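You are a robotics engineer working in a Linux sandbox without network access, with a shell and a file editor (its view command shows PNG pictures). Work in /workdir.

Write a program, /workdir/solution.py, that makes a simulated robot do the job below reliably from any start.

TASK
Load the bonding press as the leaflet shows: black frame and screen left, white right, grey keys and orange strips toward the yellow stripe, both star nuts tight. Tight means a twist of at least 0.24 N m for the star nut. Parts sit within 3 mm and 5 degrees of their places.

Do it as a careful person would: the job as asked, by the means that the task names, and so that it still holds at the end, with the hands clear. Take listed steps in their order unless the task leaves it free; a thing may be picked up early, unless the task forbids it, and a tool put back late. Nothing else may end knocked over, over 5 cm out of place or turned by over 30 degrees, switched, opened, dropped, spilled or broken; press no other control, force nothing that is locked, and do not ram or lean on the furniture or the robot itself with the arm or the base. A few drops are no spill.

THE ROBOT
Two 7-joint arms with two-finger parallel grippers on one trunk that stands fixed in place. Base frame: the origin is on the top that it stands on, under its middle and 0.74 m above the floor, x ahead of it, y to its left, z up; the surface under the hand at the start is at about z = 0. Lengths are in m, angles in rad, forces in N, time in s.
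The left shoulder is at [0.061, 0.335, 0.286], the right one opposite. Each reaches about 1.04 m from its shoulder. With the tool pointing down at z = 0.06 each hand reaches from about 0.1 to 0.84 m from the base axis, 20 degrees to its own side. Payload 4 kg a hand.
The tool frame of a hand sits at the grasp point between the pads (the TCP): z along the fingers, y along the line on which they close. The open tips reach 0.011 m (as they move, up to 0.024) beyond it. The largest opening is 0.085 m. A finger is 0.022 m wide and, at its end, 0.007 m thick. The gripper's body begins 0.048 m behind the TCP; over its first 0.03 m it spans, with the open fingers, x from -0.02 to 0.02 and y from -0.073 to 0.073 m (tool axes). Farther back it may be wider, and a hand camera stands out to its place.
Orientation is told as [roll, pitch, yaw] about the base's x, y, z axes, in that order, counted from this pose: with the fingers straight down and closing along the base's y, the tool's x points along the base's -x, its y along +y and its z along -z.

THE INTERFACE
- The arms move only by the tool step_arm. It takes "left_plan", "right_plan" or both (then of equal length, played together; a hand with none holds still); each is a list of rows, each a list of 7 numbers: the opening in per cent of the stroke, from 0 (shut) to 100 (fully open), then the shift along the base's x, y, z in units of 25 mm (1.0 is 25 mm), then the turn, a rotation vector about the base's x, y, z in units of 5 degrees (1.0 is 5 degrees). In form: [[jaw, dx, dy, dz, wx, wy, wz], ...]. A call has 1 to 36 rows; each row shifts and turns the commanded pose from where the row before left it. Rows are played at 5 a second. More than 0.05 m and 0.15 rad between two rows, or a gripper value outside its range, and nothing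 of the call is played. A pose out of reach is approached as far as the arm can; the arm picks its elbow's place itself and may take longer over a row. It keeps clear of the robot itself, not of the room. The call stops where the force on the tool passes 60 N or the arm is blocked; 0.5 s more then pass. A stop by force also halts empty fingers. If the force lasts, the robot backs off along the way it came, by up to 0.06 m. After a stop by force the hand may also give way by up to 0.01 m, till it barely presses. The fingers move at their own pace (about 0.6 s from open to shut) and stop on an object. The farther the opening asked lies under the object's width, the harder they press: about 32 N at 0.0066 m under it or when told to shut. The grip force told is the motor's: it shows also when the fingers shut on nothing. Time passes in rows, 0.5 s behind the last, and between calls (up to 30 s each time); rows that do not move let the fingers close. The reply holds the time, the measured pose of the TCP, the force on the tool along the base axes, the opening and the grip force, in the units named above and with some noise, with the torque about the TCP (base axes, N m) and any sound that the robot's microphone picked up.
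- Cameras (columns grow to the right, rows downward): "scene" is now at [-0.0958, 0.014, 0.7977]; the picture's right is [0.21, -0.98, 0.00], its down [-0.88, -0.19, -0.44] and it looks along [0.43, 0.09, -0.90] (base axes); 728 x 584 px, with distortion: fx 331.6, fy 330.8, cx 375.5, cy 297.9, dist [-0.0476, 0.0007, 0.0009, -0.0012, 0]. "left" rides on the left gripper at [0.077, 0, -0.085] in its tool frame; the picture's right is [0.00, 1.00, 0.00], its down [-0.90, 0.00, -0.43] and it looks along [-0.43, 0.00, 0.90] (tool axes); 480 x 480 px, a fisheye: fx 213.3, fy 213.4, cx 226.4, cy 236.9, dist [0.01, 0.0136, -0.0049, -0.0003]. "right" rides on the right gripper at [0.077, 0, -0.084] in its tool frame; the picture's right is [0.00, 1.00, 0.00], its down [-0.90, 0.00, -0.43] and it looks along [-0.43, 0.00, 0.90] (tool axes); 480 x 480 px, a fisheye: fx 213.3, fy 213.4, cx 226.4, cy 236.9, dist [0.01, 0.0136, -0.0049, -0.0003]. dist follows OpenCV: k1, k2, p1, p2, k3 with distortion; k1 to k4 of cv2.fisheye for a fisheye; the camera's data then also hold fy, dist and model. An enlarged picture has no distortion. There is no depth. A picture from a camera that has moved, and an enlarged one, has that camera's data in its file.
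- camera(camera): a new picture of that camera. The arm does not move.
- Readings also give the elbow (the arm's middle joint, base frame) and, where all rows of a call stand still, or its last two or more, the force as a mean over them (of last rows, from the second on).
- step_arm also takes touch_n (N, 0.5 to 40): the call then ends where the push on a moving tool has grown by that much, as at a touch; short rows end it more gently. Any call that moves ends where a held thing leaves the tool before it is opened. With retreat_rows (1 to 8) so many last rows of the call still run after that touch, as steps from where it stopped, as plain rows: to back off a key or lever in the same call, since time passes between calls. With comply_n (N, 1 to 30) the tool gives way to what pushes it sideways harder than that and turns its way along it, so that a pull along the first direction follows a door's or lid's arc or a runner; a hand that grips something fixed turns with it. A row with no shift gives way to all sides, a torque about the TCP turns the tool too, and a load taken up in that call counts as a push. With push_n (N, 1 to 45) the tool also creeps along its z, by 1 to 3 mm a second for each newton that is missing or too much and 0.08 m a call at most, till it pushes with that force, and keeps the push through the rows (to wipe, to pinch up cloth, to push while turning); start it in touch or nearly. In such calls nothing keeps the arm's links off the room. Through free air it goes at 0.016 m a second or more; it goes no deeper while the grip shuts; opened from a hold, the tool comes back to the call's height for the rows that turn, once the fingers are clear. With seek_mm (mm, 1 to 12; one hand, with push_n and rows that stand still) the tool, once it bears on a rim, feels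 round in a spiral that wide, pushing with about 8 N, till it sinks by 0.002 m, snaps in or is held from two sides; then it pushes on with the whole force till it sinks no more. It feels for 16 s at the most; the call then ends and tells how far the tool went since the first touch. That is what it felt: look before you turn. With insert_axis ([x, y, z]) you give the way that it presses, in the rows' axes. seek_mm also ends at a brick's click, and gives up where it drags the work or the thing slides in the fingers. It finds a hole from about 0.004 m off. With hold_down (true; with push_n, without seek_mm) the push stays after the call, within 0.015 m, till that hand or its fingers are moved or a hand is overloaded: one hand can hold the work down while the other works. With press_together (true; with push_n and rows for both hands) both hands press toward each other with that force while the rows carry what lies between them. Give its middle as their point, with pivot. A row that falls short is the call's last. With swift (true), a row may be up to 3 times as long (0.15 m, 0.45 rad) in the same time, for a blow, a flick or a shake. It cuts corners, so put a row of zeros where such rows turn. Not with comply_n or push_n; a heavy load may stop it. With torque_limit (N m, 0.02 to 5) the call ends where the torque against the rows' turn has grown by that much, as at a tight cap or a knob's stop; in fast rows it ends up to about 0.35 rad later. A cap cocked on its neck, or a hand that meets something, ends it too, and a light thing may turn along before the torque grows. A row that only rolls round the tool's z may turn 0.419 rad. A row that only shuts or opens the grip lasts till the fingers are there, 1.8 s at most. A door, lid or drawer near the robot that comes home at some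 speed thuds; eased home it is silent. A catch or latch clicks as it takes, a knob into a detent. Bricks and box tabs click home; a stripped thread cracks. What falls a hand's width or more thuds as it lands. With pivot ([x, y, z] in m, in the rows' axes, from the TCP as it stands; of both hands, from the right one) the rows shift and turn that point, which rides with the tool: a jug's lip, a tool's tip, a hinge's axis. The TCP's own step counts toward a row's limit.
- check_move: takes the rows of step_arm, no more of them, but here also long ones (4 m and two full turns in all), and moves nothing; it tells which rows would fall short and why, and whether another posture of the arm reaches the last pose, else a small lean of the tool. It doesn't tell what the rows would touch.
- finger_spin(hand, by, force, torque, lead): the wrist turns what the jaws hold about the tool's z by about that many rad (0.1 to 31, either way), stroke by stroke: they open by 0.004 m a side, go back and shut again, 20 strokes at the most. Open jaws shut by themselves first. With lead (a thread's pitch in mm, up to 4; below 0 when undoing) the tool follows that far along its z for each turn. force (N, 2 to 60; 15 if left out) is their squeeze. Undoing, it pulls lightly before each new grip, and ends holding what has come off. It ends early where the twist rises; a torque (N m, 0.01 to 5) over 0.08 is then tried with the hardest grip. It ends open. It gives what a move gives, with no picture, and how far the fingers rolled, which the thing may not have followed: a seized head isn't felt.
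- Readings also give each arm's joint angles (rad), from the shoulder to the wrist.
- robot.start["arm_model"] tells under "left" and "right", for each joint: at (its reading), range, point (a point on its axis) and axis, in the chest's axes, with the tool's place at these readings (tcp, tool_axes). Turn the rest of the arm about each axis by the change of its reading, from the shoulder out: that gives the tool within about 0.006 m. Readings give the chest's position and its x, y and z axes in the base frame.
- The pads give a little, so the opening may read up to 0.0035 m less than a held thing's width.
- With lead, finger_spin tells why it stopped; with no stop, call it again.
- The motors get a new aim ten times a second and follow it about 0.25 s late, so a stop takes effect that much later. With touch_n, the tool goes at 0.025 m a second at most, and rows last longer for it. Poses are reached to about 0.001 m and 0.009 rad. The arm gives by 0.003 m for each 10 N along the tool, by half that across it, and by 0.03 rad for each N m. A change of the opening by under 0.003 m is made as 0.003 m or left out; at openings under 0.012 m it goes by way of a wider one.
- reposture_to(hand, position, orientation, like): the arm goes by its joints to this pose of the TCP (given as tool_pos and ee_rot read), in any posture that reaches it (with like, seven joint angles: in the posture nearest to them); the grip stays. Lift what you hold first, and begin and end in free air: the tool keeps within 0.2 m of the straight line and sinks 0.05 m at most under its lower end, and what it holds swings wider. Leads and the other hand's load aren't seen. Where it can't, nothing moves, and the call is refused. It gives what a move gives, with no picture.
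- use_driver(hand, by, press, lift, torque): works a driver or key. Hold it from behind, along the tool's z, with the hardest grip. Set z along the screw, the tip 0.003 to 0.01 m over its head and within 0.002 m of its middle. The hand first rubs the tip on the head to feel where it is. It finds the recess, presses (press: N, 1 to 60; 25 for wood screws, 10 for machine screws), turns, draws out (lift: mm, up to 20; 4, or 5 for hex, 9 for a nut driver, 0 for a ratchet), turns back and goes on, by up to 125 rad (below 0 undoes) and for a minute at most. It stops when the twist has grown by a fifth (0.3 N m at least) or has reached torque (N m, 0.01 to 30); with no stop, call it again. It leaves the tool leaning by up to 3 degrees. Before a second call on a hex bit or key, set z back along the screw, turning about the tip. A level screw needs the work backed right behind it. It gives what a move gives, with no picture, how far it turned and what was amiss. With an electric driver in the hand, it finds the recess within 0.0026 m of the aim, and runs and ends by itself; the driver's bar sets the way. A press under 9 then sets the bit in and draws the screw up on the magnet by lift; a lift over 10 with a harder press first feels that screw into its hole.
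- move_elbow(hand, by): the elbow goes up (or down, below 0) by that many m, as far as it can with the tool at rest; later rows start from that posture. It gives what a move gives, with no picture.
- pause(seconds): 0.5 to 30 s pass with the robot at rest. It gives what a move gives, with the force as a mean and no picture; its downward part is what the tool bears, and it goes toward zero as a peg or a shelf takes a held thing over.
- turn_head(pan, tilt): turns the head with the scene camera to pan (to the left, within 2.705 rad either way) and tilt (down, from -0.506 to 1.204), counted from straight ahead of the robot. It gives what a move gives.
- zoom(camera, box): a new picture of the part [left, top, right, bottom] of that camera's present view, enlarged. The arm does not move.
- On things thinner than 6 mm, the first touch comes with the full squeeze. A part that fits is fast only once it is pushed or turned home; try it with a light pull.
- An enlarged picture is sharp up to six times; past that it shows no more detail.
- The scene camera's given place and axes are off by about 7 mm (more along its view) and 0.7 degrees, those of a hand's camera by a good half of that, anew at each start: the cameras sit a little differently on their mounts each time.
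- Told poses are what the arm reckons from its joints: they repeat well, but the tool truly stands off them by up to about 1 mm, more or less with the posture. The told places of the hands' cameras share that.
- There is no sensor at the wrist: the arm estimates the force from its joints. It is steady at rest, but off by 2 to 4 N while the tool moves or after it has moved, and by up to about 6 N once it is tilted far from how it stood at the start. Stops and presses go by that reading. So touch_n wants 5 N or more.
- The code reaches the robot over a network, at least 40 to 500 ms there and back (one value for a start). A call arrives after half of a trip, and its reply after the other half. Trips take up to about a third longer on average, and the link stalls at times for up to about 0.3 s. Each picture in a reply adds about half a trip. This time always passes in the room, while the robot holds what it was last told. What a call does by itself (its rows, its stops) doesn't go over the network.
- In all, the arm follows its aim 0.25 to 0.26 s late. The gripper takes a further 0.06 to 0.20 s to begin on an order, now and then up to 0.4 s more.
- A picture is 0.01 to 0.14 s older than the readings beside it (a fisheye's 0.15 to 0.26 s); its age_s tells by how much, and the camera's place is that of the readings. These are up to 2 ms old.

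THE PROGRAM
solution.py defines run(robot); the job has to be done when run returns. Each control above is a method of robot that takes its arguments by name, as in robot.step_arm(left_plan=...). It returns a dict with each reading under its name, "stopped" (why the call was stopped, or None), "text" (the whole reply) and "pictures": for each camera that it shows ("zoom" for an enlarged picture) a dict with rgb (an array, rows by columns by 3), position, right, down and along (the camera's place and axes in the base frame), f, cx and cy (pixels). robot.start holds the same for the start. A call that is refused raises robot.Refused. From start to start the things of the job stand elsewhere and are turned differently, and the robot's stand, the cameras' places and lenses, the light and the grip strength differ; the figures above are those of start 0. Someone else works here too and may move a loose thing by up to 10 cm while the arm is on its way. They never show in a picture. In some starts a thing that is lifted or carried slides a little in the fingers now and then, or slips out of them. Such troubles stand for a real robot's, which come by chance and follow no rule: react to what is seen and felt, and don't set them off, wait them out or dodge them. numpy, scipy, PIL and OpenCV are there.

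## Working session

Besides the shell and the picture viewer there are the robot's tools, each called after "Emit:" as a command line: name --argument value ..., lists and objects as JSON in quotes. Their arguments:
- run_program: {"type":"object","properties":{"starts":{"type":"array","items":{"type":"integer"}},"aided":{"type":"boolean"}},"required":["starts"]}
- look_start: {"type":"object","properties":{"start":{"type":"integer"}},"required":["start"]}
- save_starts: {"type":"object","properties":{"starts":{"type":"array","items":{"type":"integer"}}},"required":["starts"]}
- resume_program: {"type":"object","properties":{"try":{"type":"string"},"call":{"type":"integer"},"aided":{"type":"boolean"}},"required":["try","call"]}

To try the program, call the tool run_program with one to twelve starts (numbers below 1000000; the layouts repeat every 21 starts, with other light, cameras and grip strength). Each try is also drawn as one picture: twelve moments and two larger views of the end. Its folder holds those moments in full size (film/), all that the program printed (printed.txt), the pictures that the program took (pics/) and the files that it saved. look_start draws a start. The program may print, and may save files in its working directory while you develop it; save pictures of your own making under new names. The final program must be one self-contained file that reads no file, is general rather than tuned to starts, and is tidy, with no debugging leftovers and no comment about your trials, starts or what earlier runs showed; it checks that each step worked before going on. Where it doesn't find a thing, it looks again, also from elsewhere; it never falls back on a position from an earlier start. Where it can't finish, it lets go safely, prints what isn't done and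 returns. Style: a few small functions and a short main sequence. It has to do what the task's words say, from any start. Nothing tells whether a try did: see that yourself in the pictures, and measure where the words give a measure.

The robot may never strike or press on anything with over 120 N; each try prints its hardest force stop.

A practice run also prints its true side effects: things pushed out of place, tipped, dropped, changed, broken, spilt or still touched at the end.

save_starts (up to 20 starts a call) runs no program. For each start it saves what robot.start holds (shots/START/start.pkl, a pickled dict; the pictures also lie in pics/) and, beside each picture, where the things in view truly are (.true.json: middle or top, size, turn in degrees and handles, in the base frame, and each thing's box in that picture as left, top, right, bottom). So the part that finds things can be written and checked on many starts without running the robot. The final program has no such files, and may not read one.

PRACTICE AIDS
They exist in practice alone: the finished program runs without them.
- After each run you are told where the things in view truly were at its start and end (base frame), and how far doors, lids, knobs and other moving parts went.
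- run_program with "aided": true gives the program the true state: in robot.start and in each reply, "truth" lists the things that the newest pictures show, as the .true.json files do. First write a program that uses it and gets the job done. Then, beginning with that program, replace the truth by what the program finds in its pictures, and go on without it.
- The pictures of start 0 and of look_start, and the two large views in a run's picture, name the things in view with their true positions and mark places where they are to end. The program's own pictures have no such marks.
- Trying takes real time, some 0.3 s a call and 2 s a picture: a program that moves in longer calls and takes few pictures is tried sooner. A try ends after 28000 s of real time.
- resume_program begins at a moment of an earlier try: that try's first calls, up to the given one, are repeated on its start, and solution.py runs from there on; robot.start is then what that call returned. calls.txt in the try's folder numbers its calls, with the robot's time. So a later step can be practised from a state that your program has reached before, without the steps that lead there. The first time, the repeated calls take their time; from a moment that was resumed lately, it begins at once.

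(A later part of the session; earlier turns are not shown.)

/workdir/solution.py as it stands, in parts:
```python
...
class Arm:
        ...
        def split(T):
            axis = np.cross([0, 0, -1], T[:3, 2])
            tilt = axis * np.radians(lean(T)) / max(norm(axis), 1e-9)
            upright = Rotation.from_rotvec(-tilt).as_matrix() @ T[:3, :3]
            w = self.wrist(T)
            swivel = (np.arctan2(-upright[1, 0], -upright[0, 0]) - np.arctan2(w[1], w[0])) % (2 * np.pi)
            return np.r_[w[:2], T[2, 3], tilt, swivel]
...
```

Emit:
run_program --starts '[20,84,85,87,67,74,75,77,78,79,80,82]'

```text
start 20: the program ran to its end; ended at 1323 s after 648 calls; force stops 0; side effects: none; picture: runs/047_start20/film.png
truly, at the start (base frame, m): alignment mould middle [0.167, 0.606, 0.014], turned -120.0 degrees; black phone frame middle [0.24, 0.351, 0.017], turned -91.0 degrees; black front screen middle [0.388, 0.442, 0.016], turned 89.0 degrees; silicone pad middle [0.232, -0.043, 0.017], turned -96.0 degrees; pressure block middle [0.383, -0.07, 0.01], turned -86.0 degrees; alignment mould middle [0.233, -0.326, 0.014], turned 136.0 degrees; white phone frame middle [0.242, 0.445, 0.017], turned 89.0 degrees; white front screen middle [0.385, 0.348, 0.016], turned -91.0 degrees; silicone pad middle [0.222, -0.136, 0.017], turned -96.0 degrees; pressure block middle [0.449, -0.155, 0.01], turned -82.0 degrees; bridge bar middle [0.372, 0.123, 0.006], turned -94.0 degrees; star nut middle [0.319, 0.574, 0.01], turned 118.0 degrees; star nut middle [0.443, 0.127, 0.01], turned -145.0 degrees; press leaflet middle [0.592, 0.142, 0.133], turned -89.0 degrees; sealed ampelvo carton middle [0.619, 0.59, 0.051], turned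 -88.0 degrees; sealed ampelvo carton middle [0.615, 0.715, 0.051], turned -90.0 degrees
truly, at the end (base frame, m): alignment mould middle [0.258, 0.202, 0.03], turned 90.0 degrees; black phone frame middle [0.259, 0.202, 0.027], turned -90.0 degrees; black front screen middle [0.259, 0.202, 0.031], turned -90.0 degrees; silicone pad middle [0.258, 0.203, 0.035], turned -90.0 degrees; pressure block middle [0.259, 0.202, 0.048], turned -90.0 degrees; alignment mould middle [0.258, 0.098, 0.03], turned 90.0 degrees; white phone frame middle [0.258, 0.098, 0.027], turned -90.0 degrees; white front screen middle [0.258, 0.098, 0.031], turned -90.0 degrees; silicone pad middle [0.258, 0.098, 0.035], turned -90.0 degrees; pressure block middle [0.259, 0.098, 0.047], turned -90.0 degrees; bridge bar middle [0.258, 0.15, 0.064], turned -90.0 degrees; star nut middle [0.258, 0.272, 0.08], turned 58.0 degrees; star nut middle [0.258, 0.028, 0.08], turned -178.0 degrees; ribbed screen rest middle [0.311, 0.397, 0.007], turned -91.0 degrees; sealed cragfil carton middle [0.617, -0.285, 0.052], turned -93.0 degrees; sealed ampelvo carton middle [0.619, 0.59, 0.051], turned -88.0 degrees
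The press is loaded and both nuts are tight.

start 84: the program ran to its end; ended at 1249 s after 647 calls; force stops 0; side effects: none; picture: runs/047_start84/film.png
truly, at the start (base frame, m): alignment mould middle [0.073, 0.583, 0.014], turned 100.0 degrees; black phone frame middle [0.237, 0.364, 0.017], turned -95.0 degrees; black front screen middle [0.39, 0.445, 0.016], turned 85.0 degrees; silicone pad middle [0.218, -0.08, 0.017], turned -102.0 degrees; pressure block middle [0.385, -0.071, 0.01], turned -94.0 degrees; alignment mould middle [0.236, -0.382, 0.014], turned -115.0 degrees; white phone frame middle [0.245, 0.458, 0.017], turned 85.0 degrees; white front screen middle [0.382, 0.352, 0.016], turned -95.0 degrees; silicone pad middle [0.198, -0.171, 0.017], turned -102.0 degrees; pressure block middle [0.393, -0.174, 0.01], turned -106.0 degrees; bridge bar middle [0.417, 0.146, 0.006], turned -85.0 degrees; star nut middle [0.338, 0.559, 0.01], turned 124.0 degrees; star nut middle [0.329, -0.259, 0.01], turned 152.0 degrees; sealed ampelvo carton middle [0.611, 0.46, 0.051], turned -92.0 degrees; ribbed screen rest middle [0.31, 0.405, 0.007], turned -95.0 degrees; sealed ampelvo carton middle [0.619, 0.59, 0.051], turned -88.0 degrees
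truly, at the end (base frame, m): alignment mould middle [0.258, 0.202, 0.03], turned 90.0 degrees; black phone frame middle [0.258, 0.202, 0.027], turned -90.0 degrees; black front screen middle [0.258, 0.201, 0.031], turned -90.0 degrees; silicone pad middle [0.258, 0.202, 0.035], turned -90.0 degrees; pressure block middle [0.258, 0.201, 0.048], turned -90.0 degrees; alignment mould middle [0.258, 0.098, 0.03], turned -90.0 degrees; white phone frame middle [0.258, 0.098, 0.027], turned -90.0 degrees; white front screen middle [0.258, 0.099, 0.031], turned -90.0 degrees; silicone pad middle [0.258, 0.099, 0.035], turned -90.0 degrees; pressure block middle [0.257, 0.098, 0.048], turned -90.0 degrees; bridge bar middle [0.258, 0.15, 0.064], turned -90.0 degrees; star nut middle [0.258, 0.272, 0.08], turned 48.0 degrees; star nut middle [0.258, 0.028, 0.08], turned 168.0 degrees; ribbed screen rest middle [0.31, 0.405, 0.007], turned -95.0 degrees; ribbed mat rest middle [0.208, -0.126, 0.007], turned -102.0 degrees; sealed cragfil carton middle [0.617, -0.285, 0.052], turned -93.0 degrees
The press is loaded and both nuts are tight.

start 85: the program ran to its end; ended at 1478 s after 743 calls; force stops 0; side effects: none; picture: runs/047_start85/film.png
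truly, at the start (base frame, m): alignment mould middle [0.201, 0.632, 0.014], turned -123.0 degrees; black phone frame middle [0.19, 0.382, 0.017], turned -85.0 degrees; black front screen middle [0.327, 0.489, 0.016], turned 95.0 degrees; silicone pad middle [0.176, -0.038, 0.017], turned -86.0 degrees; pressure block middle [0.355, -0.056, 0.01], turned -102.0 degrees; alignment mould middle [0.222, -0.328, 0.014], turned -114.0 degrees; white phone frame middle [0.181, 0.476, 0.017], turned 95.0 degrees; white front screen middle [0.335, 0.395, 0.016], turned -85.0 degrees; silicone pad middle [0.183, -0.131, 0.017], turned -86.0 degrees; pressure block middle [0.373, -0.182, 0.01], turned -100.0 degrees; bridge bar middle [0.363, 0.168, 0.006], turned -92.0 degrees; star nut middle [0.453, 0.5, 0.01], turned -30.0 degrees; star nut middle [0.48, -0.158, 0.01], turned -73.0 degrees; press leaflet middle [0.583, 0.128, 0.133], turned -90.0 degrees; ribbed mat rest middle [0.18, -0.084, 0.007], turned -86.0 degrees; sealed cragfil carton middle [0.621, -0.155, 0.052], turned -89.0 degrees
truly, at the end (base frame, m): alignment mould middle [0.258, 0.202, 0.03], turned 90.0 degrees; black phone frame middle [0.258, 0.202, 0.027], turned -90.0 degrees; black front screen middle [0.258, 0.202, 0.031], turned -90.0 degrees; silicone pad middle [0.257, 0.202, 0.035], turned -90.0 degrees; pressure block middle [0.257, 0.202, 0.048], turned -90.0 degrees; alignment mould middle [0.258, 0.098, 0.03], turned -90.0 degrees; white phone frame middle [0.258, 0.098, 0.027], turned -90.0 degrees; white front screen middle [0.258, 0.098, 0.031], turned -90.0 degrees; silicone pad middle [0.258, 0.098, 0.035], turned -90.0 degrees; pressure block middle [0.258, 0.098, 0.048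], turned -90.0 degrees; bridge bar middle [0.258, 0.151, 0.064], turned -90.0 degrees; star nut middle [0.258, 0.272, 0.08], turned -59.0 degrees; star nut middle [0.258, 0.028, 0.08], turned -60.0 degrees; ribbed screen rest middle [0.255, 0.435, 0.007], turned -85.0 degrees; sealed cragfil carton middle [0.617, -0.285, 0.052], turned -92.0 degrees; sealed ampelvo carton middle [0.619, 0.59, 0.051], turned -88.0 degrees
The press is loaded and both nuts are tight.

start 87: the program ran to its end; ended at 1431 s after 693 calls; force stops 0; side effects: none; picture: runs/047_start87/film.png
truly, at the start (base frame, m): alignment mould middle [0.341, 0.68, 0.014], turned 84.0 degrees; black phone frame middle [0.234, 0.361, 0.017], turned -81.0 degrees; black front screen middle [0.364, 0.476, 0.016], turned 99.0 degrees; silicone pad middle [0.19, -0.053, 0.017], turned -116.0 degrees; pressure block middle [0.408, -0.293, 0.01], turned -119.0 degrees; alignment mould middle [0.244, -0.351, 0.014], turned 60.0 degrees; white phone frame middle [0.22, 0.454, 0.017], turned 99.0 degrees; white front screen middle [0.379, 0.383, 0.016], turned -81.0 degrees; silicone pad middle [0.15, -0.138, 0.017], turned -116.0 degrees; pressure block middle [0.457, -0.145, 0.01], turned -90.0 degrees; bridge bar middle [0.403, 0.137, 0.006], turned -76.0 degrees; star nut middle [0.362, 0.58, 0.01], turned 135.0 degrees; star nut middle [0.428, -0.046, 0.01], turned 99.0 degrees; press leaflet middle [0.564, 0.153, 0.133], turned -89.0 degrees; ribbed screen rest middle [0.296, 0.418, 0.007], turned -81.0 degrees; sealed ampelvo carton middle [0.611, 0.46, 0.051], turned -92.0 degrees
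truly, at the end (base frame, m): alignment mould middle [0.258, 0.202, 0.03], turned 90.0 degrees; black phone frame middle [0.258, 0.201, 0.027], turned -90.0 degrees; black front screen middle [0.259, 0.202, 0.031], turned -90.0 degrees; silicone pad middle [0.259, 0.202, 0.035], turned -90.0 degrees; pressure block middle [0.259, 0.099, 0.048], turned -90.0 degrees; alignment mould middle [0.258, 0.098, 0.03], turned 90.0 degrees; white phone frame middle [0.258, 0.099, 0.027], turned -90.0 degrees; white front screen middle [0.258, 0.098, 0.031], turned -90.0 degrees; silicone pad middle [0.259, 0.099, 0.035], turned -90.0 degrees; pressure block middle [0.259, 0.202, 0.048], turned -90.0 degrees; bridge bar middle [0.259, 0.151, 0.064], turned -90.0 degrees; star nut middle [0.258, 0.272, 0.08], turned 126.0 degrees; star nut middle [0.258, 0.028, 0.08], turned 122.0 degrees; ribbed screen rest middle [0.296, 0.418, 0.007], turned -81.0 degrees; sealed cragfil carton middle [0.617, -0.285, 0.052], turned -93.0 degrees; sealed ampelvo carton middle [0.619, 0.59, 0.051], turned -88.0 degrees
The press is loaded and both nuts are tight.

start 67: the program ran to its end; ended at 1239 s after 598 calls; force stops 0; side effects: none; picture: runs/047_start67/film.png
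truly, at the start (base frame, m): alignment mould middle [0.426, 0.444, 0.014], turned 82.0 degrees; black phone frame middle [0.253, 0.155, 0.017], turned -87.0 degrees; black front screen middle [0.394, 0.257, 0.016], turned 93.0 degrees; silicone pad middle [0.229, -0.283, 0.017], turned -83.0 degrees; pressure block middle [0.399, -0.261, 0.01], turned -86.0 degrees; alignment mould middle [0.278, -0.532, 0.014], turned 71.0 degrees; white phone frame middle [0.248, 0.249, 0.017], turned 93.0 degrees; white front screen middle [0.399, 0.163, 0.016], turned -87.0 degrees; silicone pad middle [0.241, -0.376, 0.017], turned -83.0 degrees; pressure block middle [0.405, -0.371, 0.01], turned -126.0 degrees; bridge bar middle [0.411, -0.063, 0.006], turned -80.0 degrees; star nut middle [0.3, 0.352, 0.01], turned 163.0 degrees; star nut middle [0.464, -0.518, 0.01], turned 175.0 degrees; press leaflet middle [0.598, -0.027, 0.133], turned -85.0 degrees; sealed cragfil carton middle [0.617, -0.485, 0.052], turned -92.0 degrees; sealed cragfil carton middle [0.621, -0.355, 0.052], turned -89.0 degrees
truly, at the end (base frame, m): alignment mould middle [0.258, 0.002, 0.03], turned 90.0 degrees; black phone frame middle [0.259, 0.002, 0.027], turned -90.0 degrees; black front screen middle [0.258, 0.002, 0.031], turned -90.0 degrees; silicone pad middle [0.258, 0.002, 0.035], turned -90.0 degrees; pressure block middle [0.259, 0.002, 0.047], turned -90.0 degrees; alignment mould middle [0.258, -0.102, 0.03], turned 90.0 degrees; white phone frame middle [0.259, -0.102, 0.027], turned -90.0 degrees; white front screen middle [0.259, -0.101, 0.031], turned -90.0 degrees; silicone pad middle [0.259, -0.102, 0.035], turned -90.0 degrees; pressure block middle [0.259, -0.101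, 0.048], turned -90.0 degrees; bridge bar middle [0.258, -0.051, 0.064], turned -90.0 degrees; star nut middle [0.258, 0.072, 0.08], turned 48.0 degrees; star nut middle [0.258, -0.172, 0.08], turned 171.0 degrees; ribbed mat rest middle [0.235, -0.33, 0.007], turned -83.0 degrees; ribbed screen rest middle [0.321, 0.206, 0.007], turned -87.0 degrees; sealed cragfil carton middle [0.617, -0.485, 0.052], turned -92.0 degrees
The press is loaded and both nuts are tight.

start 74: the program ran to its end; ended at 1532 s after 712 calls; force stops 0; side effects: none; picture: runs/047_start74/film.png
truly, at the start (base frame, m): alignment mould middle [0.257, 0.474, 0.014], turned -113.0 degrees; black phone frame middle [0.229, 0.152, 0.017], turned -91.0 degrees; black front screen middle [0.377, 0.242, 0.016], turned 89.0 degrees; silicone pad middle [0.233, -0.278, 0.017], turned -92.0 degrees; pressure block middle [0.388, -0.263, 0.01], turned -90.0 degrees; alignment mould middle [0.147, -0.538, 0.014], turned 152.0 degrees; white phone frame middle [0.231, 0.246, 0.017], turned 89.0 degrees; white front screen middle [0.375, 0.148, 0.016], turned -91.0 degrees; silicone pad middle [0.229, -0.372, 0.017], turned -92.0 degrees; pressure block middle [0.387, -0.424, 0.01], turned 165.0 degrees; bridge bar middle [0.405, -0.075, 0.006], turned -93.0 degrees; star nut middle [0.191, 0.352, 0.01], turned 15.0 degrees; star nut middle [0.482, -0.484, 0.01], turned 41.0 degrees; sealed cragfil carton middle [0.621, -0.355, 0.052], turned -89.0 degrees; sealed cragfil carton middle [0.617, -0.485, 0.052], turned -92.0 degrees; press leaflet middle [0.592, -0.056, 0.133], turned -88.0 degrees
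truly, at the end (base frame, m): alignment mould middle [0.258, 0.002, 0.03], turned -90.0 degrees; black phone frame middle [0.258, 0.002, 0.027], turned -90.0 degrees; black front screen middle [0.258, 0.003, 0.031], turned -90.0 degrees; silicone pad middle [0.259, 0.002, 0.035], turned -90.0 degrees; pressure block middle [0.259, 0.002, 0.047], turned -90.0 degrees; alignment mould middle [0.258, -0.102, 0.03], turned -90.0 degrees; white phone frame middle [0.258, -0.102, 0.027], turned -90.0 degrees; white front screen middle [0.259, -0.101, 0.031], turned -90.0 degrees; silicone pad middle [0.259, -0.101, 0.035], turned -90.0 degrees; pressure block middle [0.259, -0.102, 0.048], turned -90.0 degrees; bridge bar middle [0.259, -0.049, 0.064], turned -90.0 degrees; star nut middle [0.258, 0.072, 0.08], turned 173.0 degrees; star nut middle [0.258, -0.172, 0.08], turned 49.0 degrees; ribbed mat rest middle [0.231, -0.325, 0.007], turned -92.0 degrees; ribbed screen rest middle [0.3, 0.197, 0.007], turned -91.0 degrees; sealed cragfil carton middle [0.617, -0.485, 0.052], turned -92.0 degrees
The press is loaded and both nuts are tight.

start 75: the program ran to its end; ended at 1406 s after 637 calls; force stops 0; side effects: none; picture: runs/047_start75/film.png
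truly, at the start (base frame, m): alignment mould middle [0.137, 0.588, 0.014], turned -168.0 degrees; black phone frame middle [0.238, 0.356, 0.017], turned -91.0 degrees; black front screen middle [0.385, 0.447, 0.016], turned 89.0 degrees; silicone pad middle [0.209, -0.067, 0.017], turned -91.0 degrees; pressure block middle [0.37, -0.058, 0.01], turned -92.0 degrees; alignment mould middle [0.235, -0.387, 0.014], turned -176.0 degrees; white phone frame middle [0.239, 0.45, 0.017], turned 89.0 degrees; white front screen middle [0.383, 0.353, 0.016], turned -91.0 degrees; silicone pad middle [0.208, -0.161, 0.017], turned -91.0 degrees; pressure block middle [0.375, -0.178, 0.01], turned -162.0 degrees; bridge bar middle [0.408, 0.126, 0.006], turned -85.0 degrees; star nut middle [0.478, 0.564, 0.01], turned -82.0 degrees; star nut middle [0.452, -0.306, 0.01], turned -126.0 degrees; sealed ampelvo carton middle [0.611, 0.46, 0.051], turned -91.0 degrees; ribbed screen rest middle [0.308, 0.401, 0.007], turned -91.0 degrees; press leaflet middle [0.597, 0.13, 0.133], turned -89.0 degrees
truly, at the end (base frame, m): alignment mould middle [0.258, 0.202, 0.03], turned 90.0 degrees; black phone frame middle [0.258, 0.202, 0.027], turned -90.0 degrees; black front screen middle [0.259, 0.202, 0.031], turned -90.0 degrees; silicone pad middle [0.258, 0.203, 0.035], turned -90.0 degrees; pressure block middle [0.259, 0.202, 0.048], turned -90.0 degrees; alignment mould middle [0.258, 0.098, 0.03], turned -90.0 degrees; white phone frame middle [0.258, 0.098, 0.027], turned -90.0 degrees; silicone pad middle [0.259, 0.097, 0.035], turned -90.0 degrees; pressure block middle [0.259, 0.098, 0.048], turned -90.0 degrees; bridge bar middle [0.258, 0.151, 0.064], turned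 -90.0 degrees; star nut middle [0.258, 0.272, 0.08], turned -118.0 degrees; star nut middle [0.258, 0.028, 0.08], turned -117.0 degrees; ribbed screen rest middle [0.308, 0.401, 0.007], turned -91.0 degrees; ribbed mat rest middle [0.209, -0.114, 0.007], turned -91.0 degrees; sealed cragfil carton middle [0.617, -0.285, 0.052], turned -92.0 degrees; sealed ampelvo carton middle [0.619, 0.59, 0.051], turned -88.0 degrees
The press is loaded and both nuts are tight.

start 77: the program ran to its end; ended at 1491 s after 593 calls; force stops 0; side effects: none; picture: runs/047_start77/film.png
truly, at the start (base frame, m): alignment mould middle [0.301, 0.563, 0.014], turned 120.0 degrees; black phone frame middle [0.217, 0.265, 0.017], turned -95.0 degrees; black front screen middle [0.37, 0.348, 0.016], turned 85.0 degrees; silicone pad middle [0.243, -0.15, 0.017], turned -100.0 degrees; pressure block middle [0.388, -0.163, 0.01], turned -90.0 degrees; alignment mould middle [0.277, -0.411, 0.014], turned 145.0 degrees; white phone frame middle [0.224, 0.359, 0.017], turned 85.0 degrees; white front screen middle [0.362, 0.254, 0.016], turned -95.0 degrees; silicone pad middle [0.227, -0.243, 0.017], turned -100.0 degrees; pressure block middle [0.448, -0.266, 0.01], turned -87.0 degrees; bridge bar middle [0.417, 0.049, 0.006], turned -86.0 degrees; star nut middle [0.462, 0.448, 0.01], turned -114.0 degrees; star nut middle [0.414, -0.397, 0.01], turned 8.0 degrees; sealed cragfil carton middle [0.621, -0.255, 0.052], turned -89.0 degrees; press leaflet middle [0.574, 0.043, 0.133], turned -92.0 degrees; ribbed mat rest middle [0.235, -0.196, 0.007], turned -100.0 degrees
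truly, at the end (base frame, m): alignment mould middle [0.258, 0.102, 0.03], turned 90.0 degrees; black phone frame middle [0.258, 0.102, 0.027], turned -90.0 degrees; black front screen middle [0.259, 0.103, 0.031], turned -90.0 degrees; silicone pad middle [0.258, 0.102, 0.035], turned -90.0 degrees; pressure block middle [0.259, 0.102, 0.048], turned -90.0 degrees; alignment mould middle [0.258, -0.002, 0.03], turned 90.0 degrees; white phone frame middle [0.259, -0.002, 0.027], turned -90.0 degrees; white front screen middle [0.259, -0.002, 0.031], turned -90.0 degrees; silicone pad middle [0.259, -0.001, 0.035], turned -90.0 degrees; pressure block middle [0.259, -0.001, 0.048], turned -90.0 degrees; bridge bar middle [0.258, 0.05, 0.064], turned -90.0 degrees; star nut middle [0.258, 0.172, 0.08], turned 178.0 degrees; star nut middle [0.258, -0.072, 0.08], turned 57.0 degrees; ribbed screen rest middle [0.29, 0.307, 0.007], turned -95.0 degrees; ribbed mat rest middle [0.235, -0.196, 0.007], turned -100.0 degrees; sealed cragfil carton middle [0.617, -0.385, 0.052], turned -93.0 degrees
The press is loaded and both nuts are tight.

start 78: the program ran to its end; ended at 1358 s after 629 calls; force stops 0; side effects: none; picture: runs/047_start78/film.png
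truly, at the start (base frame, m): alignment mould middle [0.212, 0.514, 0.014], turned -102.0 degrees; black phone frame middle [0.23, 0.257, 0.017], turned -87.0 degrees; black front screen middle [0.371, 0.358, 0.016], turned 93.0 degrees; silicone pad middle [0.209, -0.162, 0.017], turned -104.0 degrees; pressure block middle [0.374, -0.174, 0.01], turned -89.0 degrees; alignment mould middle [0.251, -0.404, 0.014], turned -94.0 degrees; white phone frame middle [0.225, 0.35, 0.017], turned 93.0 degrees; white front screen middle [0.376, 0.264, 0.016], turned -87.0 degrees; silicone pad middle [0.186, -0.254, 0.017], turned -104.0 degrees; pressure block middle [0.434, -0.295, 0.01], turned -83.0 degrees; bridge bar middle [0.428, 0.037, 0.006], turned -88.0 degrees; star nut middle [0.362, 0.493, 0.01], turned -12.0 degrees; star nut middle [0.411, -0.403, 0.01], turned 71.0 degrees; sealed cragfil carton middle [0.621, -0.255, 0.052], turned -89.0 degrees; sealed cragfil carton middle [0.617, -0.385, 0.052], turned -92.0 degrees; press leaflet middle [0.574, 0.058, 0.133], turned -92.0 degrees
truly, at the end (base frame, m): alignment mould middle [0.258, 0.102, 0.03], turned -90.0 degrees; black phone frame middle [0.258, 0.102, 0.027], turned -90.0 degrees; black front screen middle [0.259, 0.102, 0.031], turned -90.0 degrees; silicone pad middle [0.259, 0.103, 0.035], turned -90.0 degrees; pressure block middle [0.259, 0.102, 0.048], turned -90.0 degrees; alignment mould middle [0.258, -0.002, 0.03], turned -90.0 degrees; white phone frame middle [0.258, -0.002, 0.027], turned -90.0 degrees; white front screen middle [0.258, -0.002, 0.031], turned -90.0 degrees; silicone pad middle [0.259, -0.001, 0.035], turned -90.0 degrees; pressure block middle [0.259,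 -0.001, 0.048], turned -90.0 degrees; bridge bar middle [0.257, 0.049, 0.064], turned -90.0 degrees; star nut middle [0.258, 0.172, 0.08], turned -132.0 degrees; star nut middle [0.258, -0.072, 0.08], turned 107.0 degrees; ribbed screen rest middle [0.297, 0.307, 0.007], turned -87.0 degrees; ribbed mat rest middle [0.198, -0.208, 0.007], turned -104.0 degrees; sealed cragfil carton middle [0.617, -0.385, 0.052], turned -92.0 degrees
The press is loaded and both nuts are tight.

start 79: the program ran to its end; ended at 1317 s after 602 calls; force stops 0; side effects: none; picture: runs/047_start79/film.png
truly, at the start (base frame, m): alignment mould middle [0.277, 0.599, 0.014], turned 51.0 degrees; black phone frame middle [0.264, 0.358, 0.017], turned -94.0 degrees; black front screen middle [0.416, 0.442, 0.016], turned 86.0 degrees; silicone pad middle [0.182, -0.075, 0.017], turned -74.0 degrees; pressure block middle [0.366, -0.06, 0.01], turned -91.0 degrees; alignment mould middle [0.185, -0.353, 0.014], turned 176.0 degrees; white phone frame middle [0.27, 0.452, 0.017], turned 86.0 degrees; white front screen middle [0.41, 0.349, 0.016], turned -94.0 degrees; silicone pad middle [0.208, -0.166, 0.017], turned -74.0 degrees; pressure block middle [0.372, -0.147, 0.01], turned 104.0 degrees; bridge bar middle [0.396, 0.124, 0.006], turned -74.0 degrees; star nut middle [0.437, 0.587, 0.01], turned -52.0 degrees; star nut middle [0.408, -0.293, 0.01], turned 1.0 degrees; sealed ampelvo carton middle [0.611, 0.46, 0.051], turned -92.0 degrees; sealed ampelvo carton middle [0.619, 0.59, 0.051], turned -88.0 degrees; ribbed screen rest middle [0.337, 0.4, 0.007], turned -94.0 degrees
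truly, at the end (base frame, m): alignment mould middle [0.258, 0.202, 0.03], turned -90.0 degrees; black phone frame middle [0.259, 0.202, 0.027], turned -90.0 degrees; black front screen middle [0.258, 0.202, 0.031], turned -90.0 degrees; silicone pad middle [0.258, 0.202, 0.035], turned -90.0 degrees; pressure block middle [0.259, 0.202, 0.048], turned -90.0 degrees; alignment mould middle [0.258, 0.098, 0.03], turned -90.0 degrees; white phone frame middle [0.258, 0.098, 0.027], turned -90.0 degrees; white front screen middle [0.259, 0.099, 0.031], turned -90.0 degrees; silicone pad middle [0.259, 0.099, 0.035], turned -90.0 degrees; pressure block middle [0.259, 0.098, 0.048], turned 90.0 degrees; bridge bar middle [0.258, 0.151, 0.064], turned -90.0 degrees; star nut middle [0.258, 0.272, 0.08], turned -119.0 degrees; star nut middle [0.258, 0.028, 0.08], turned 1.0 degrees; ribbed screen rest middle [0.337, 0.4, 0.007], turned -94.0 degrees; ribbed mat rest middle [0.195, -0.121, 0.007], turned -74.0 degrees; sealed cragfil carton middle [0.617, -0.285, 0.052], turned -93.0 degrees
The press is loaded and both nuts are tight.

start 80: the program ran to its end; ended at 1326 s after 631 calls; force stops 0; side effects: none; picture: runs/047_start80/film.png
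truly, at the start (base frame, m): alignment mould middle [0.178, 0.583, 0.014], turned -34.0 degrees; black phone frame middle [0.264, 0.35, 0.017], turned -90.0 degrees; black front screen middle [0.41, 0.444, 0.016], turned 90.0 degrees; silicone pad middle [0.211, -0.055, 0.017], turned -99.0 degrees; pressure block middle [0.392, -0.072, 0.01], turned -85.0 degrees; alignment mould middle [0.32, -0.353, 0.014], turned 127.0 degrees; white phone frame middle [0.264, 0.444, 0.017], turned 90.0 degrees; white front screen middle [0.41, 0.35, 0.016], turned -90.0 degrees; silicone pad middle [0.196, -0.147, 0.017], turned -99.0 degrees; pressure block middle [0.397, -0.153, 0.01], turned -90.0 degrees; bridge bar middle [0.367, 0.118, 0.006], turned -92.0 degrees; star nut middle [0.298, 0.546, 0.01], turned 147.0 degrees; star nut middle [0.447, -0.235, 0.01], turned -171.0 degrees; sealed ampelvo carton middle [0.611, 0.46, 0.051], turned -92.0 degrees; press leaflet middle [0.614, 0.127, 0.133], turned -91.0 degrees; ribbed mat rest middle [0.203, -0.101, 0.007], turned -99.0 degrees
truly, at the end (base frame, m): alignment mould middle [0.258, 0.202, 0.03], turned -90.0 degrees; black phone frame middle [0.258, 0.202, 0.027], turned -90.0 degrees; black front screen middle [0.258, 0.202, 0.031], turned -90.0 degrees; silicone pad middle [0.258, 0.202, 0.035], turned -90.0 degrees; pressure block middle [0.258, 0.202, 0.047], turned -90.0 degrees; alignment mould middle [0.258, 0.098, 0.03], turned -90.0 degrees; white phone frame middle [0.258, 0.098, 0.027], turned -90.0 degrees; white front screen middle [0.258, 0.098, 0.031], turned -90.0 degrees; silicone pad middle [0.259, 0.099, 0.035], turned -90.0 degrees; pressure block middle [0.259, 0.098, 0.048], turned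 -90.0 degrees; bridge bar middle [0.258, 0.151, 0.064], turned -90.0 degrees; star nut middle [0.258, 0.272, 0.08], turned 64.0 degrees; star nut middle [0.258, 0.028, 0.08], turned -180.0 degrees; ribbed screen rest middle [0.334, 0.397, 0.007], turned -90.0 degrees; sealed cragfil carton middle [0.617, -0.285, 0.052], turned -93.0 degrees; sealed ampelvo carton middle [0.619, 0.59, 0.051], turned -88.0 degrees
The press is loaded and both nuts are tight.

start 82: the program ran to its end; ended at 1481 s after 639 calls; force stops 0; side effects: none; picture: runs/047_start82/film.png
truly, at the start (base frame, m): alignment mould middle [0.312, 0.442, 0.014], turned 52.0 degrees; black phone frame middle [0.26, 0.161, 0.017], turned -81.0 degrees; black front screen middle [0.39, 0.276, 0.016], turned 99.0 degrees; silicone pad middle [0.248, -0.292, 0.017], turned -88.0 degrees; pressure block middle [0.365, -0.36, 0.01], turned 177.0 degrees; alignment mould middle [0.198, -0.527, 0.014], turned 74.0 degrees; white phone frame middle [0.245, 0.254, 0.017], turned 99.0 degrees; white front screen middle [0.404, 0.183, 0.016], turned -81.0 degrees; silicone pad middle [0.252, -0.386, 0.017], turned -88.0 degrees; pressure block middle [0.473, -0.435, 0.01], turned -14.0 degrees; bridge bar middle [0.38, -0.131, 0.006], turned -101.0 degrees; star nut middle [0.458, 0.371, 0.01], turned 130.0 degrees; star nut middle [0.07, -0.193, 0.01], turned 162.0 degrees; press leaflet middle [0.607, -0.034, 0.133], turned -95.0 degrees; ribbed screen rest middle [0.322, 0.218, 0.007], turned -81.0 degrees; sealed cragfil carton middle [0.621, -0.355, 0.052], turned -89.0 degrees
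truly, at the end (base frame, m): alignment mould middle [0.258, 0.002, 0.03], turned -90.0 degrees; black phone frame middle [0.258, 0.003, 0.027], turned -90.0 degrees; black front screen middle [0.258, 0.003, 0.031], turned -90.0 degrees; silicone pad middle [0.259, 0.003, 0.035], turned -90.0 degrees; pressure block middle [0.259, 0.002, 0.048], turned -90.0 degrees; alignment mould middle [0.258, -0.102, 0.03], turned 90.0 degrees; white phone frame middle [0.258, -0.101, 0.027], turned -90.0 degrees; white front screen middle [0.257, -0.101, 0.031], turned -90.0 degrees; silicone pad middle [0.259, -0.102, 0.035], turned -90.0 degrees; pressure block middle [0.258, -0.102, 0.048], turned 90.0 degrees; bridge bar middle [0.258, -0.049, 0.064], turned -90.0 degrees; star nut middle [0.258, 0.072, 0.08], turned 57.0 degrees; star nut middle [0.258, -0.172, 0.08], turned 176.0 degrees; ribbed mat rest middle [0.25, -0.339, 0.007], turned -88.0 degrees; ribbed screen rest middle [0.322, 0.218, 0.007], turned -81.0 degrees; sealed cragfil carton middle [0.617, -0.485, 0.052], turned -92.0 degrees
The press is loaded and both nuts are tight.
```

View /workdir/runs/047_start20/film.png

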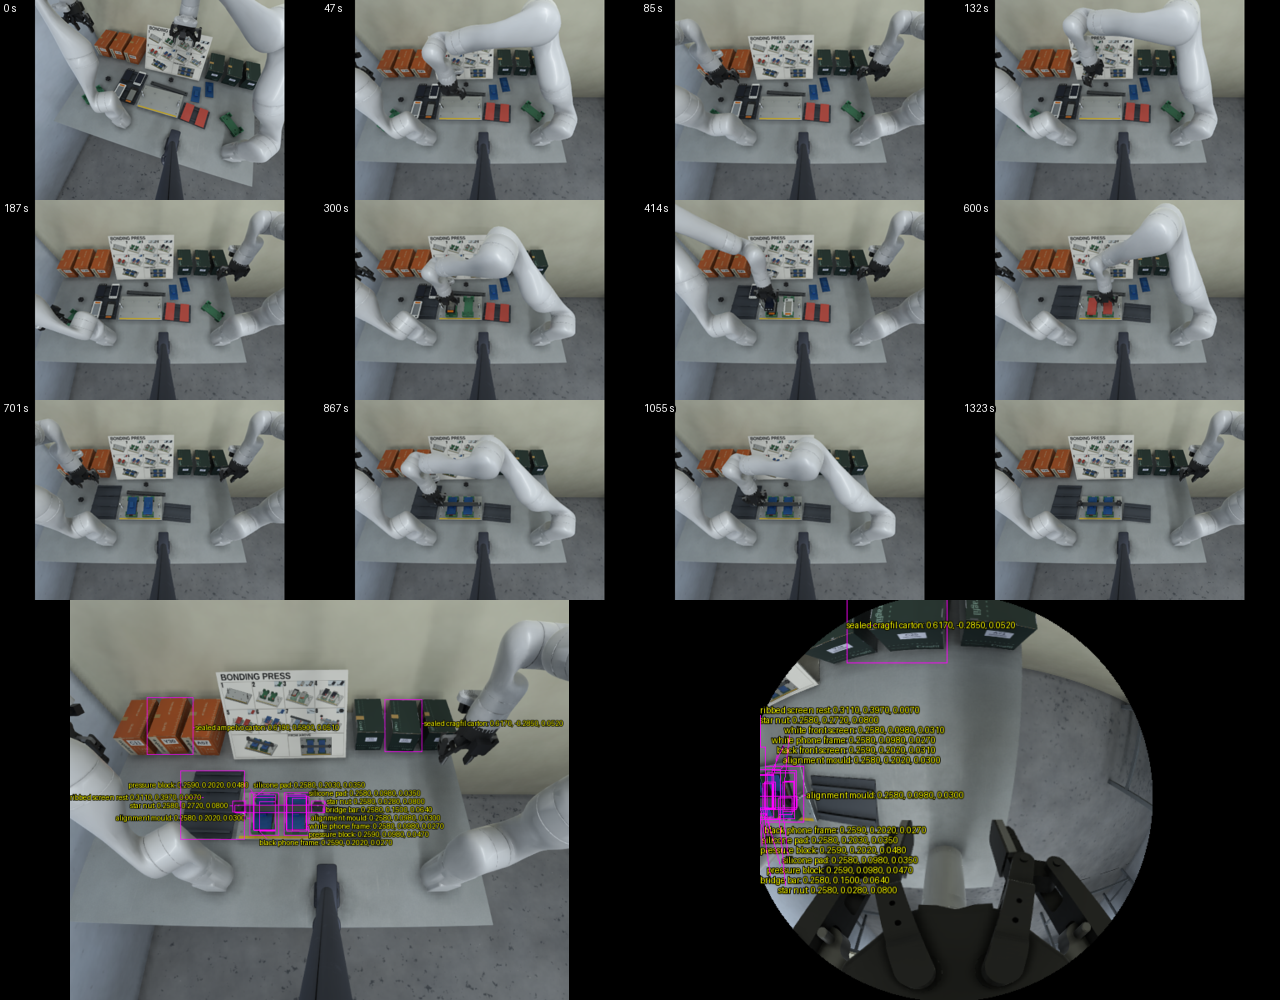

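View /workdir/runs/047_start75/film.png

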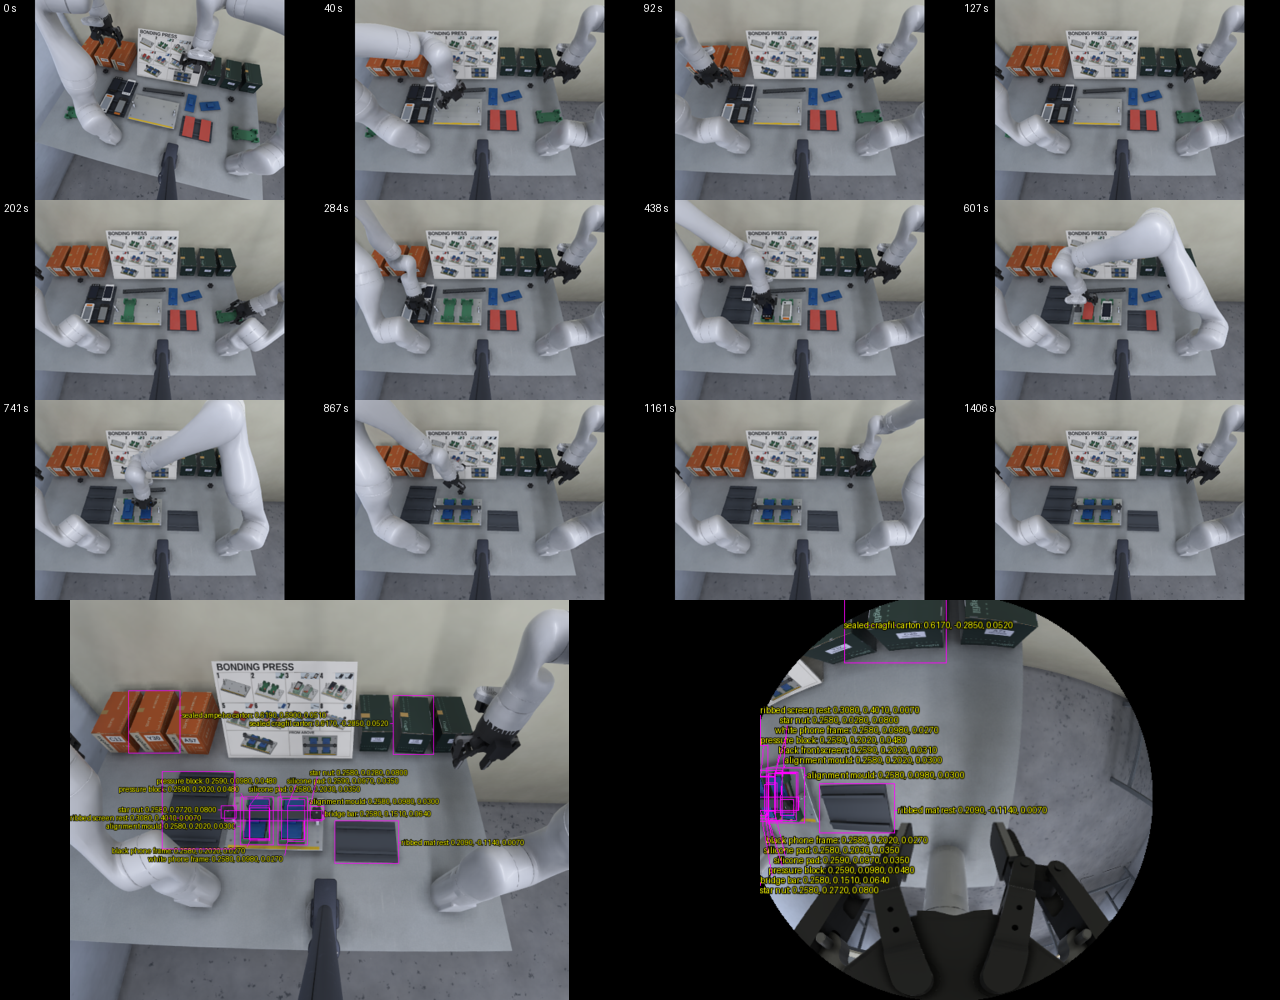

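```bash
cd /workdir; ls runs/047_start75; ls runs/047_start75/pics | wc -l; ls runs/047_start75/pics | tail -5; ls runs/047_start75/film; sed -n 100,140p runs/047_start75/calls.txt | tr '\n' ';'; echo; grep -l -r "left the tool" runs/047_* | head
```

```text
calls.txt
film
film.png
pics
printed.txt
solution.py
328
687_zoom.png
692_zoom.json
692_zoom.png
694_right.json
694_right.png
00_0s.png
01_40s.png
02_92s.png
03_127s.png
04_202s.png
05_284s.png
06_438s.png
07_601s.png
08_741s.png
09_867s.png
10_1161s.png
11_1406s.png
100 169.7 s step_arm;101 171.2 s step_arm;102 173.1 s step_arm;103 174.2 s step_arm;104 175.4 s pause;105 175.6 s zoom;106 177.0 s pause;107 177.2 s camera;108 179.3 s step_arm;109 183.2 s step_arm;110 186.7 s step_arm;111 189.4 s reposture_to;112 190.5 s step_arm;113 191.7 s pause;114 191.9 s zoom;115 194.8 s step_arm;116 196.0 s pause;117 196.2 s zoom;118 197.3 s step_arm;119 202.4 s step_arm;120 204.1 s step_arm;121 205.9 s step_arm;122 211.5 s step_arm;123 213.0 s step_arm;124 214.9 s step_arm;125 216.0 s step_arm;126 217.4 s step_arm;127 218.6 s pause;128 218.8 s camera;129 221.1 s pause;130 221.3 s zoom;131 223.6 s step_arm;132 224.5 s step_arm;133 225.7 s pause;134 225.9 s zoom;135 229.0 s step_arm;136 230.3 s pause;137 230.5 s zoom;138 231.6 s step_arm;139 236.9 s step_arm;140 238.7 s step_arm;
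```

```bash
cd /workdir && python3 - <<'P'
import glob,re
L=dict(step_arm='s',pause='p',zoom='z',camera='c',reposture_to='r',finger_spin='f',turn_head='h')
for d in sorted(glob.glob('runs/04[0167]_*')):
    s=''.join(L[l.split()[-1]] for l in open(d+'/calls.txt') if l.split() and l.split()[-1] in L)
    # two close looks, then a grip and a lift, then a wide search picture instead of the in-hand enlargement
    hits=[m.start()+1 for m in re.finditer(r'(?:pzspz|pcspc)s{7,}r?s*pc',s)]
    known=len(re.findall('left the tool',open(d+'/printed.txt').read()))
    print(d[5:],'pattern',len(hits),'logged',known if '047' not in d else '-',hits)
P
cmp solution.py final_047.py && cmp solution.py runs/047_start20/solution.py && echo "solution.py is the build that ran"
```

```text
040_start42 pattern 0 logged 1 []
040_start43 pattern 1 logged 0 [487]
040_start44 pattern 0 logged 0 []
040_start45 pattern 1 logged 1 [276]
040_start46 pattern 1 logged 1 [374]
040_start47 pattern 4 logged 4 [146, 278, 432, 523]
040_start48 pattern 1 logged 1 [443]
040_start49 pattern 1 logged 2 [218]
040_start50 pattern 0 logged 0 []
040_start51 pattern 0 logged 0 []
040_start52 pattern 0 logged 0 []
040_start53 pattern 1 logged 1 [243]
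041_start54 pattern 1 logged 1 [345]
041_start55 pattern 0 logged 0 []
041_start56 pattern 4 logged 4 [118, 138, 263, 369]
041_start57 pattern 0 logged 0 []
041_start58 pattern 0 logged 0 []
041_start59 pattern 3 logged 2 [82, 323, 480]
041_start60 pattern 1 logged 1 [306]
041_start61 pattern 0 logged 0 []
041_start63 pattern 0 logged 0 []
041_start64 pattern 5 logged 4 [340, 361, 415, 437, 560]
041_start65 pattern 1 logged 1 [160]
041_start66 pattern 1 logged 1 [127]
046_start102 pattern 0 logged 0 []
046_start107 pattern 1 logged 1 [129]
046_start68 pattern 3 logged 2 [82, 455, 508]
046_start69 pattern 2 logged 1 [207, 446]
046_start70 pattern 0 logged 0 []
046_start71 pattern 0 logged 0 []
046_start72 pattern 0 logged 0 []
046_start73 pattern 0 logged 0 []
046_start76 pattern 1 logged 1 [244]
046_start81 pattern 0 logged 0 []
046_start86 pattern 0 logged 0 []
046_start97 pattern 0 logged 0 []
047_start20 pattern 1 logged - [479]
047_start67 pattern 0 logged - []
047_start74 pattern 2 logged - [237, 300]
047_start75 pattern 2 logged - [113, 166]
047_start77 pattern 1 logged - [149]
047_start78 pattern 0 logged - []
047_start79 pattern 0 logged - []
047_start80 pattern 2 logged - [109, 455]
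047_start82 pattern 0 logged - []
047_start84 pattern 1 logged - [260]
047_start85 pattern 1 logged - [500]
047_start87 pattern 3 logged - [78, 214, 371]
solution.py is the build that ran
```

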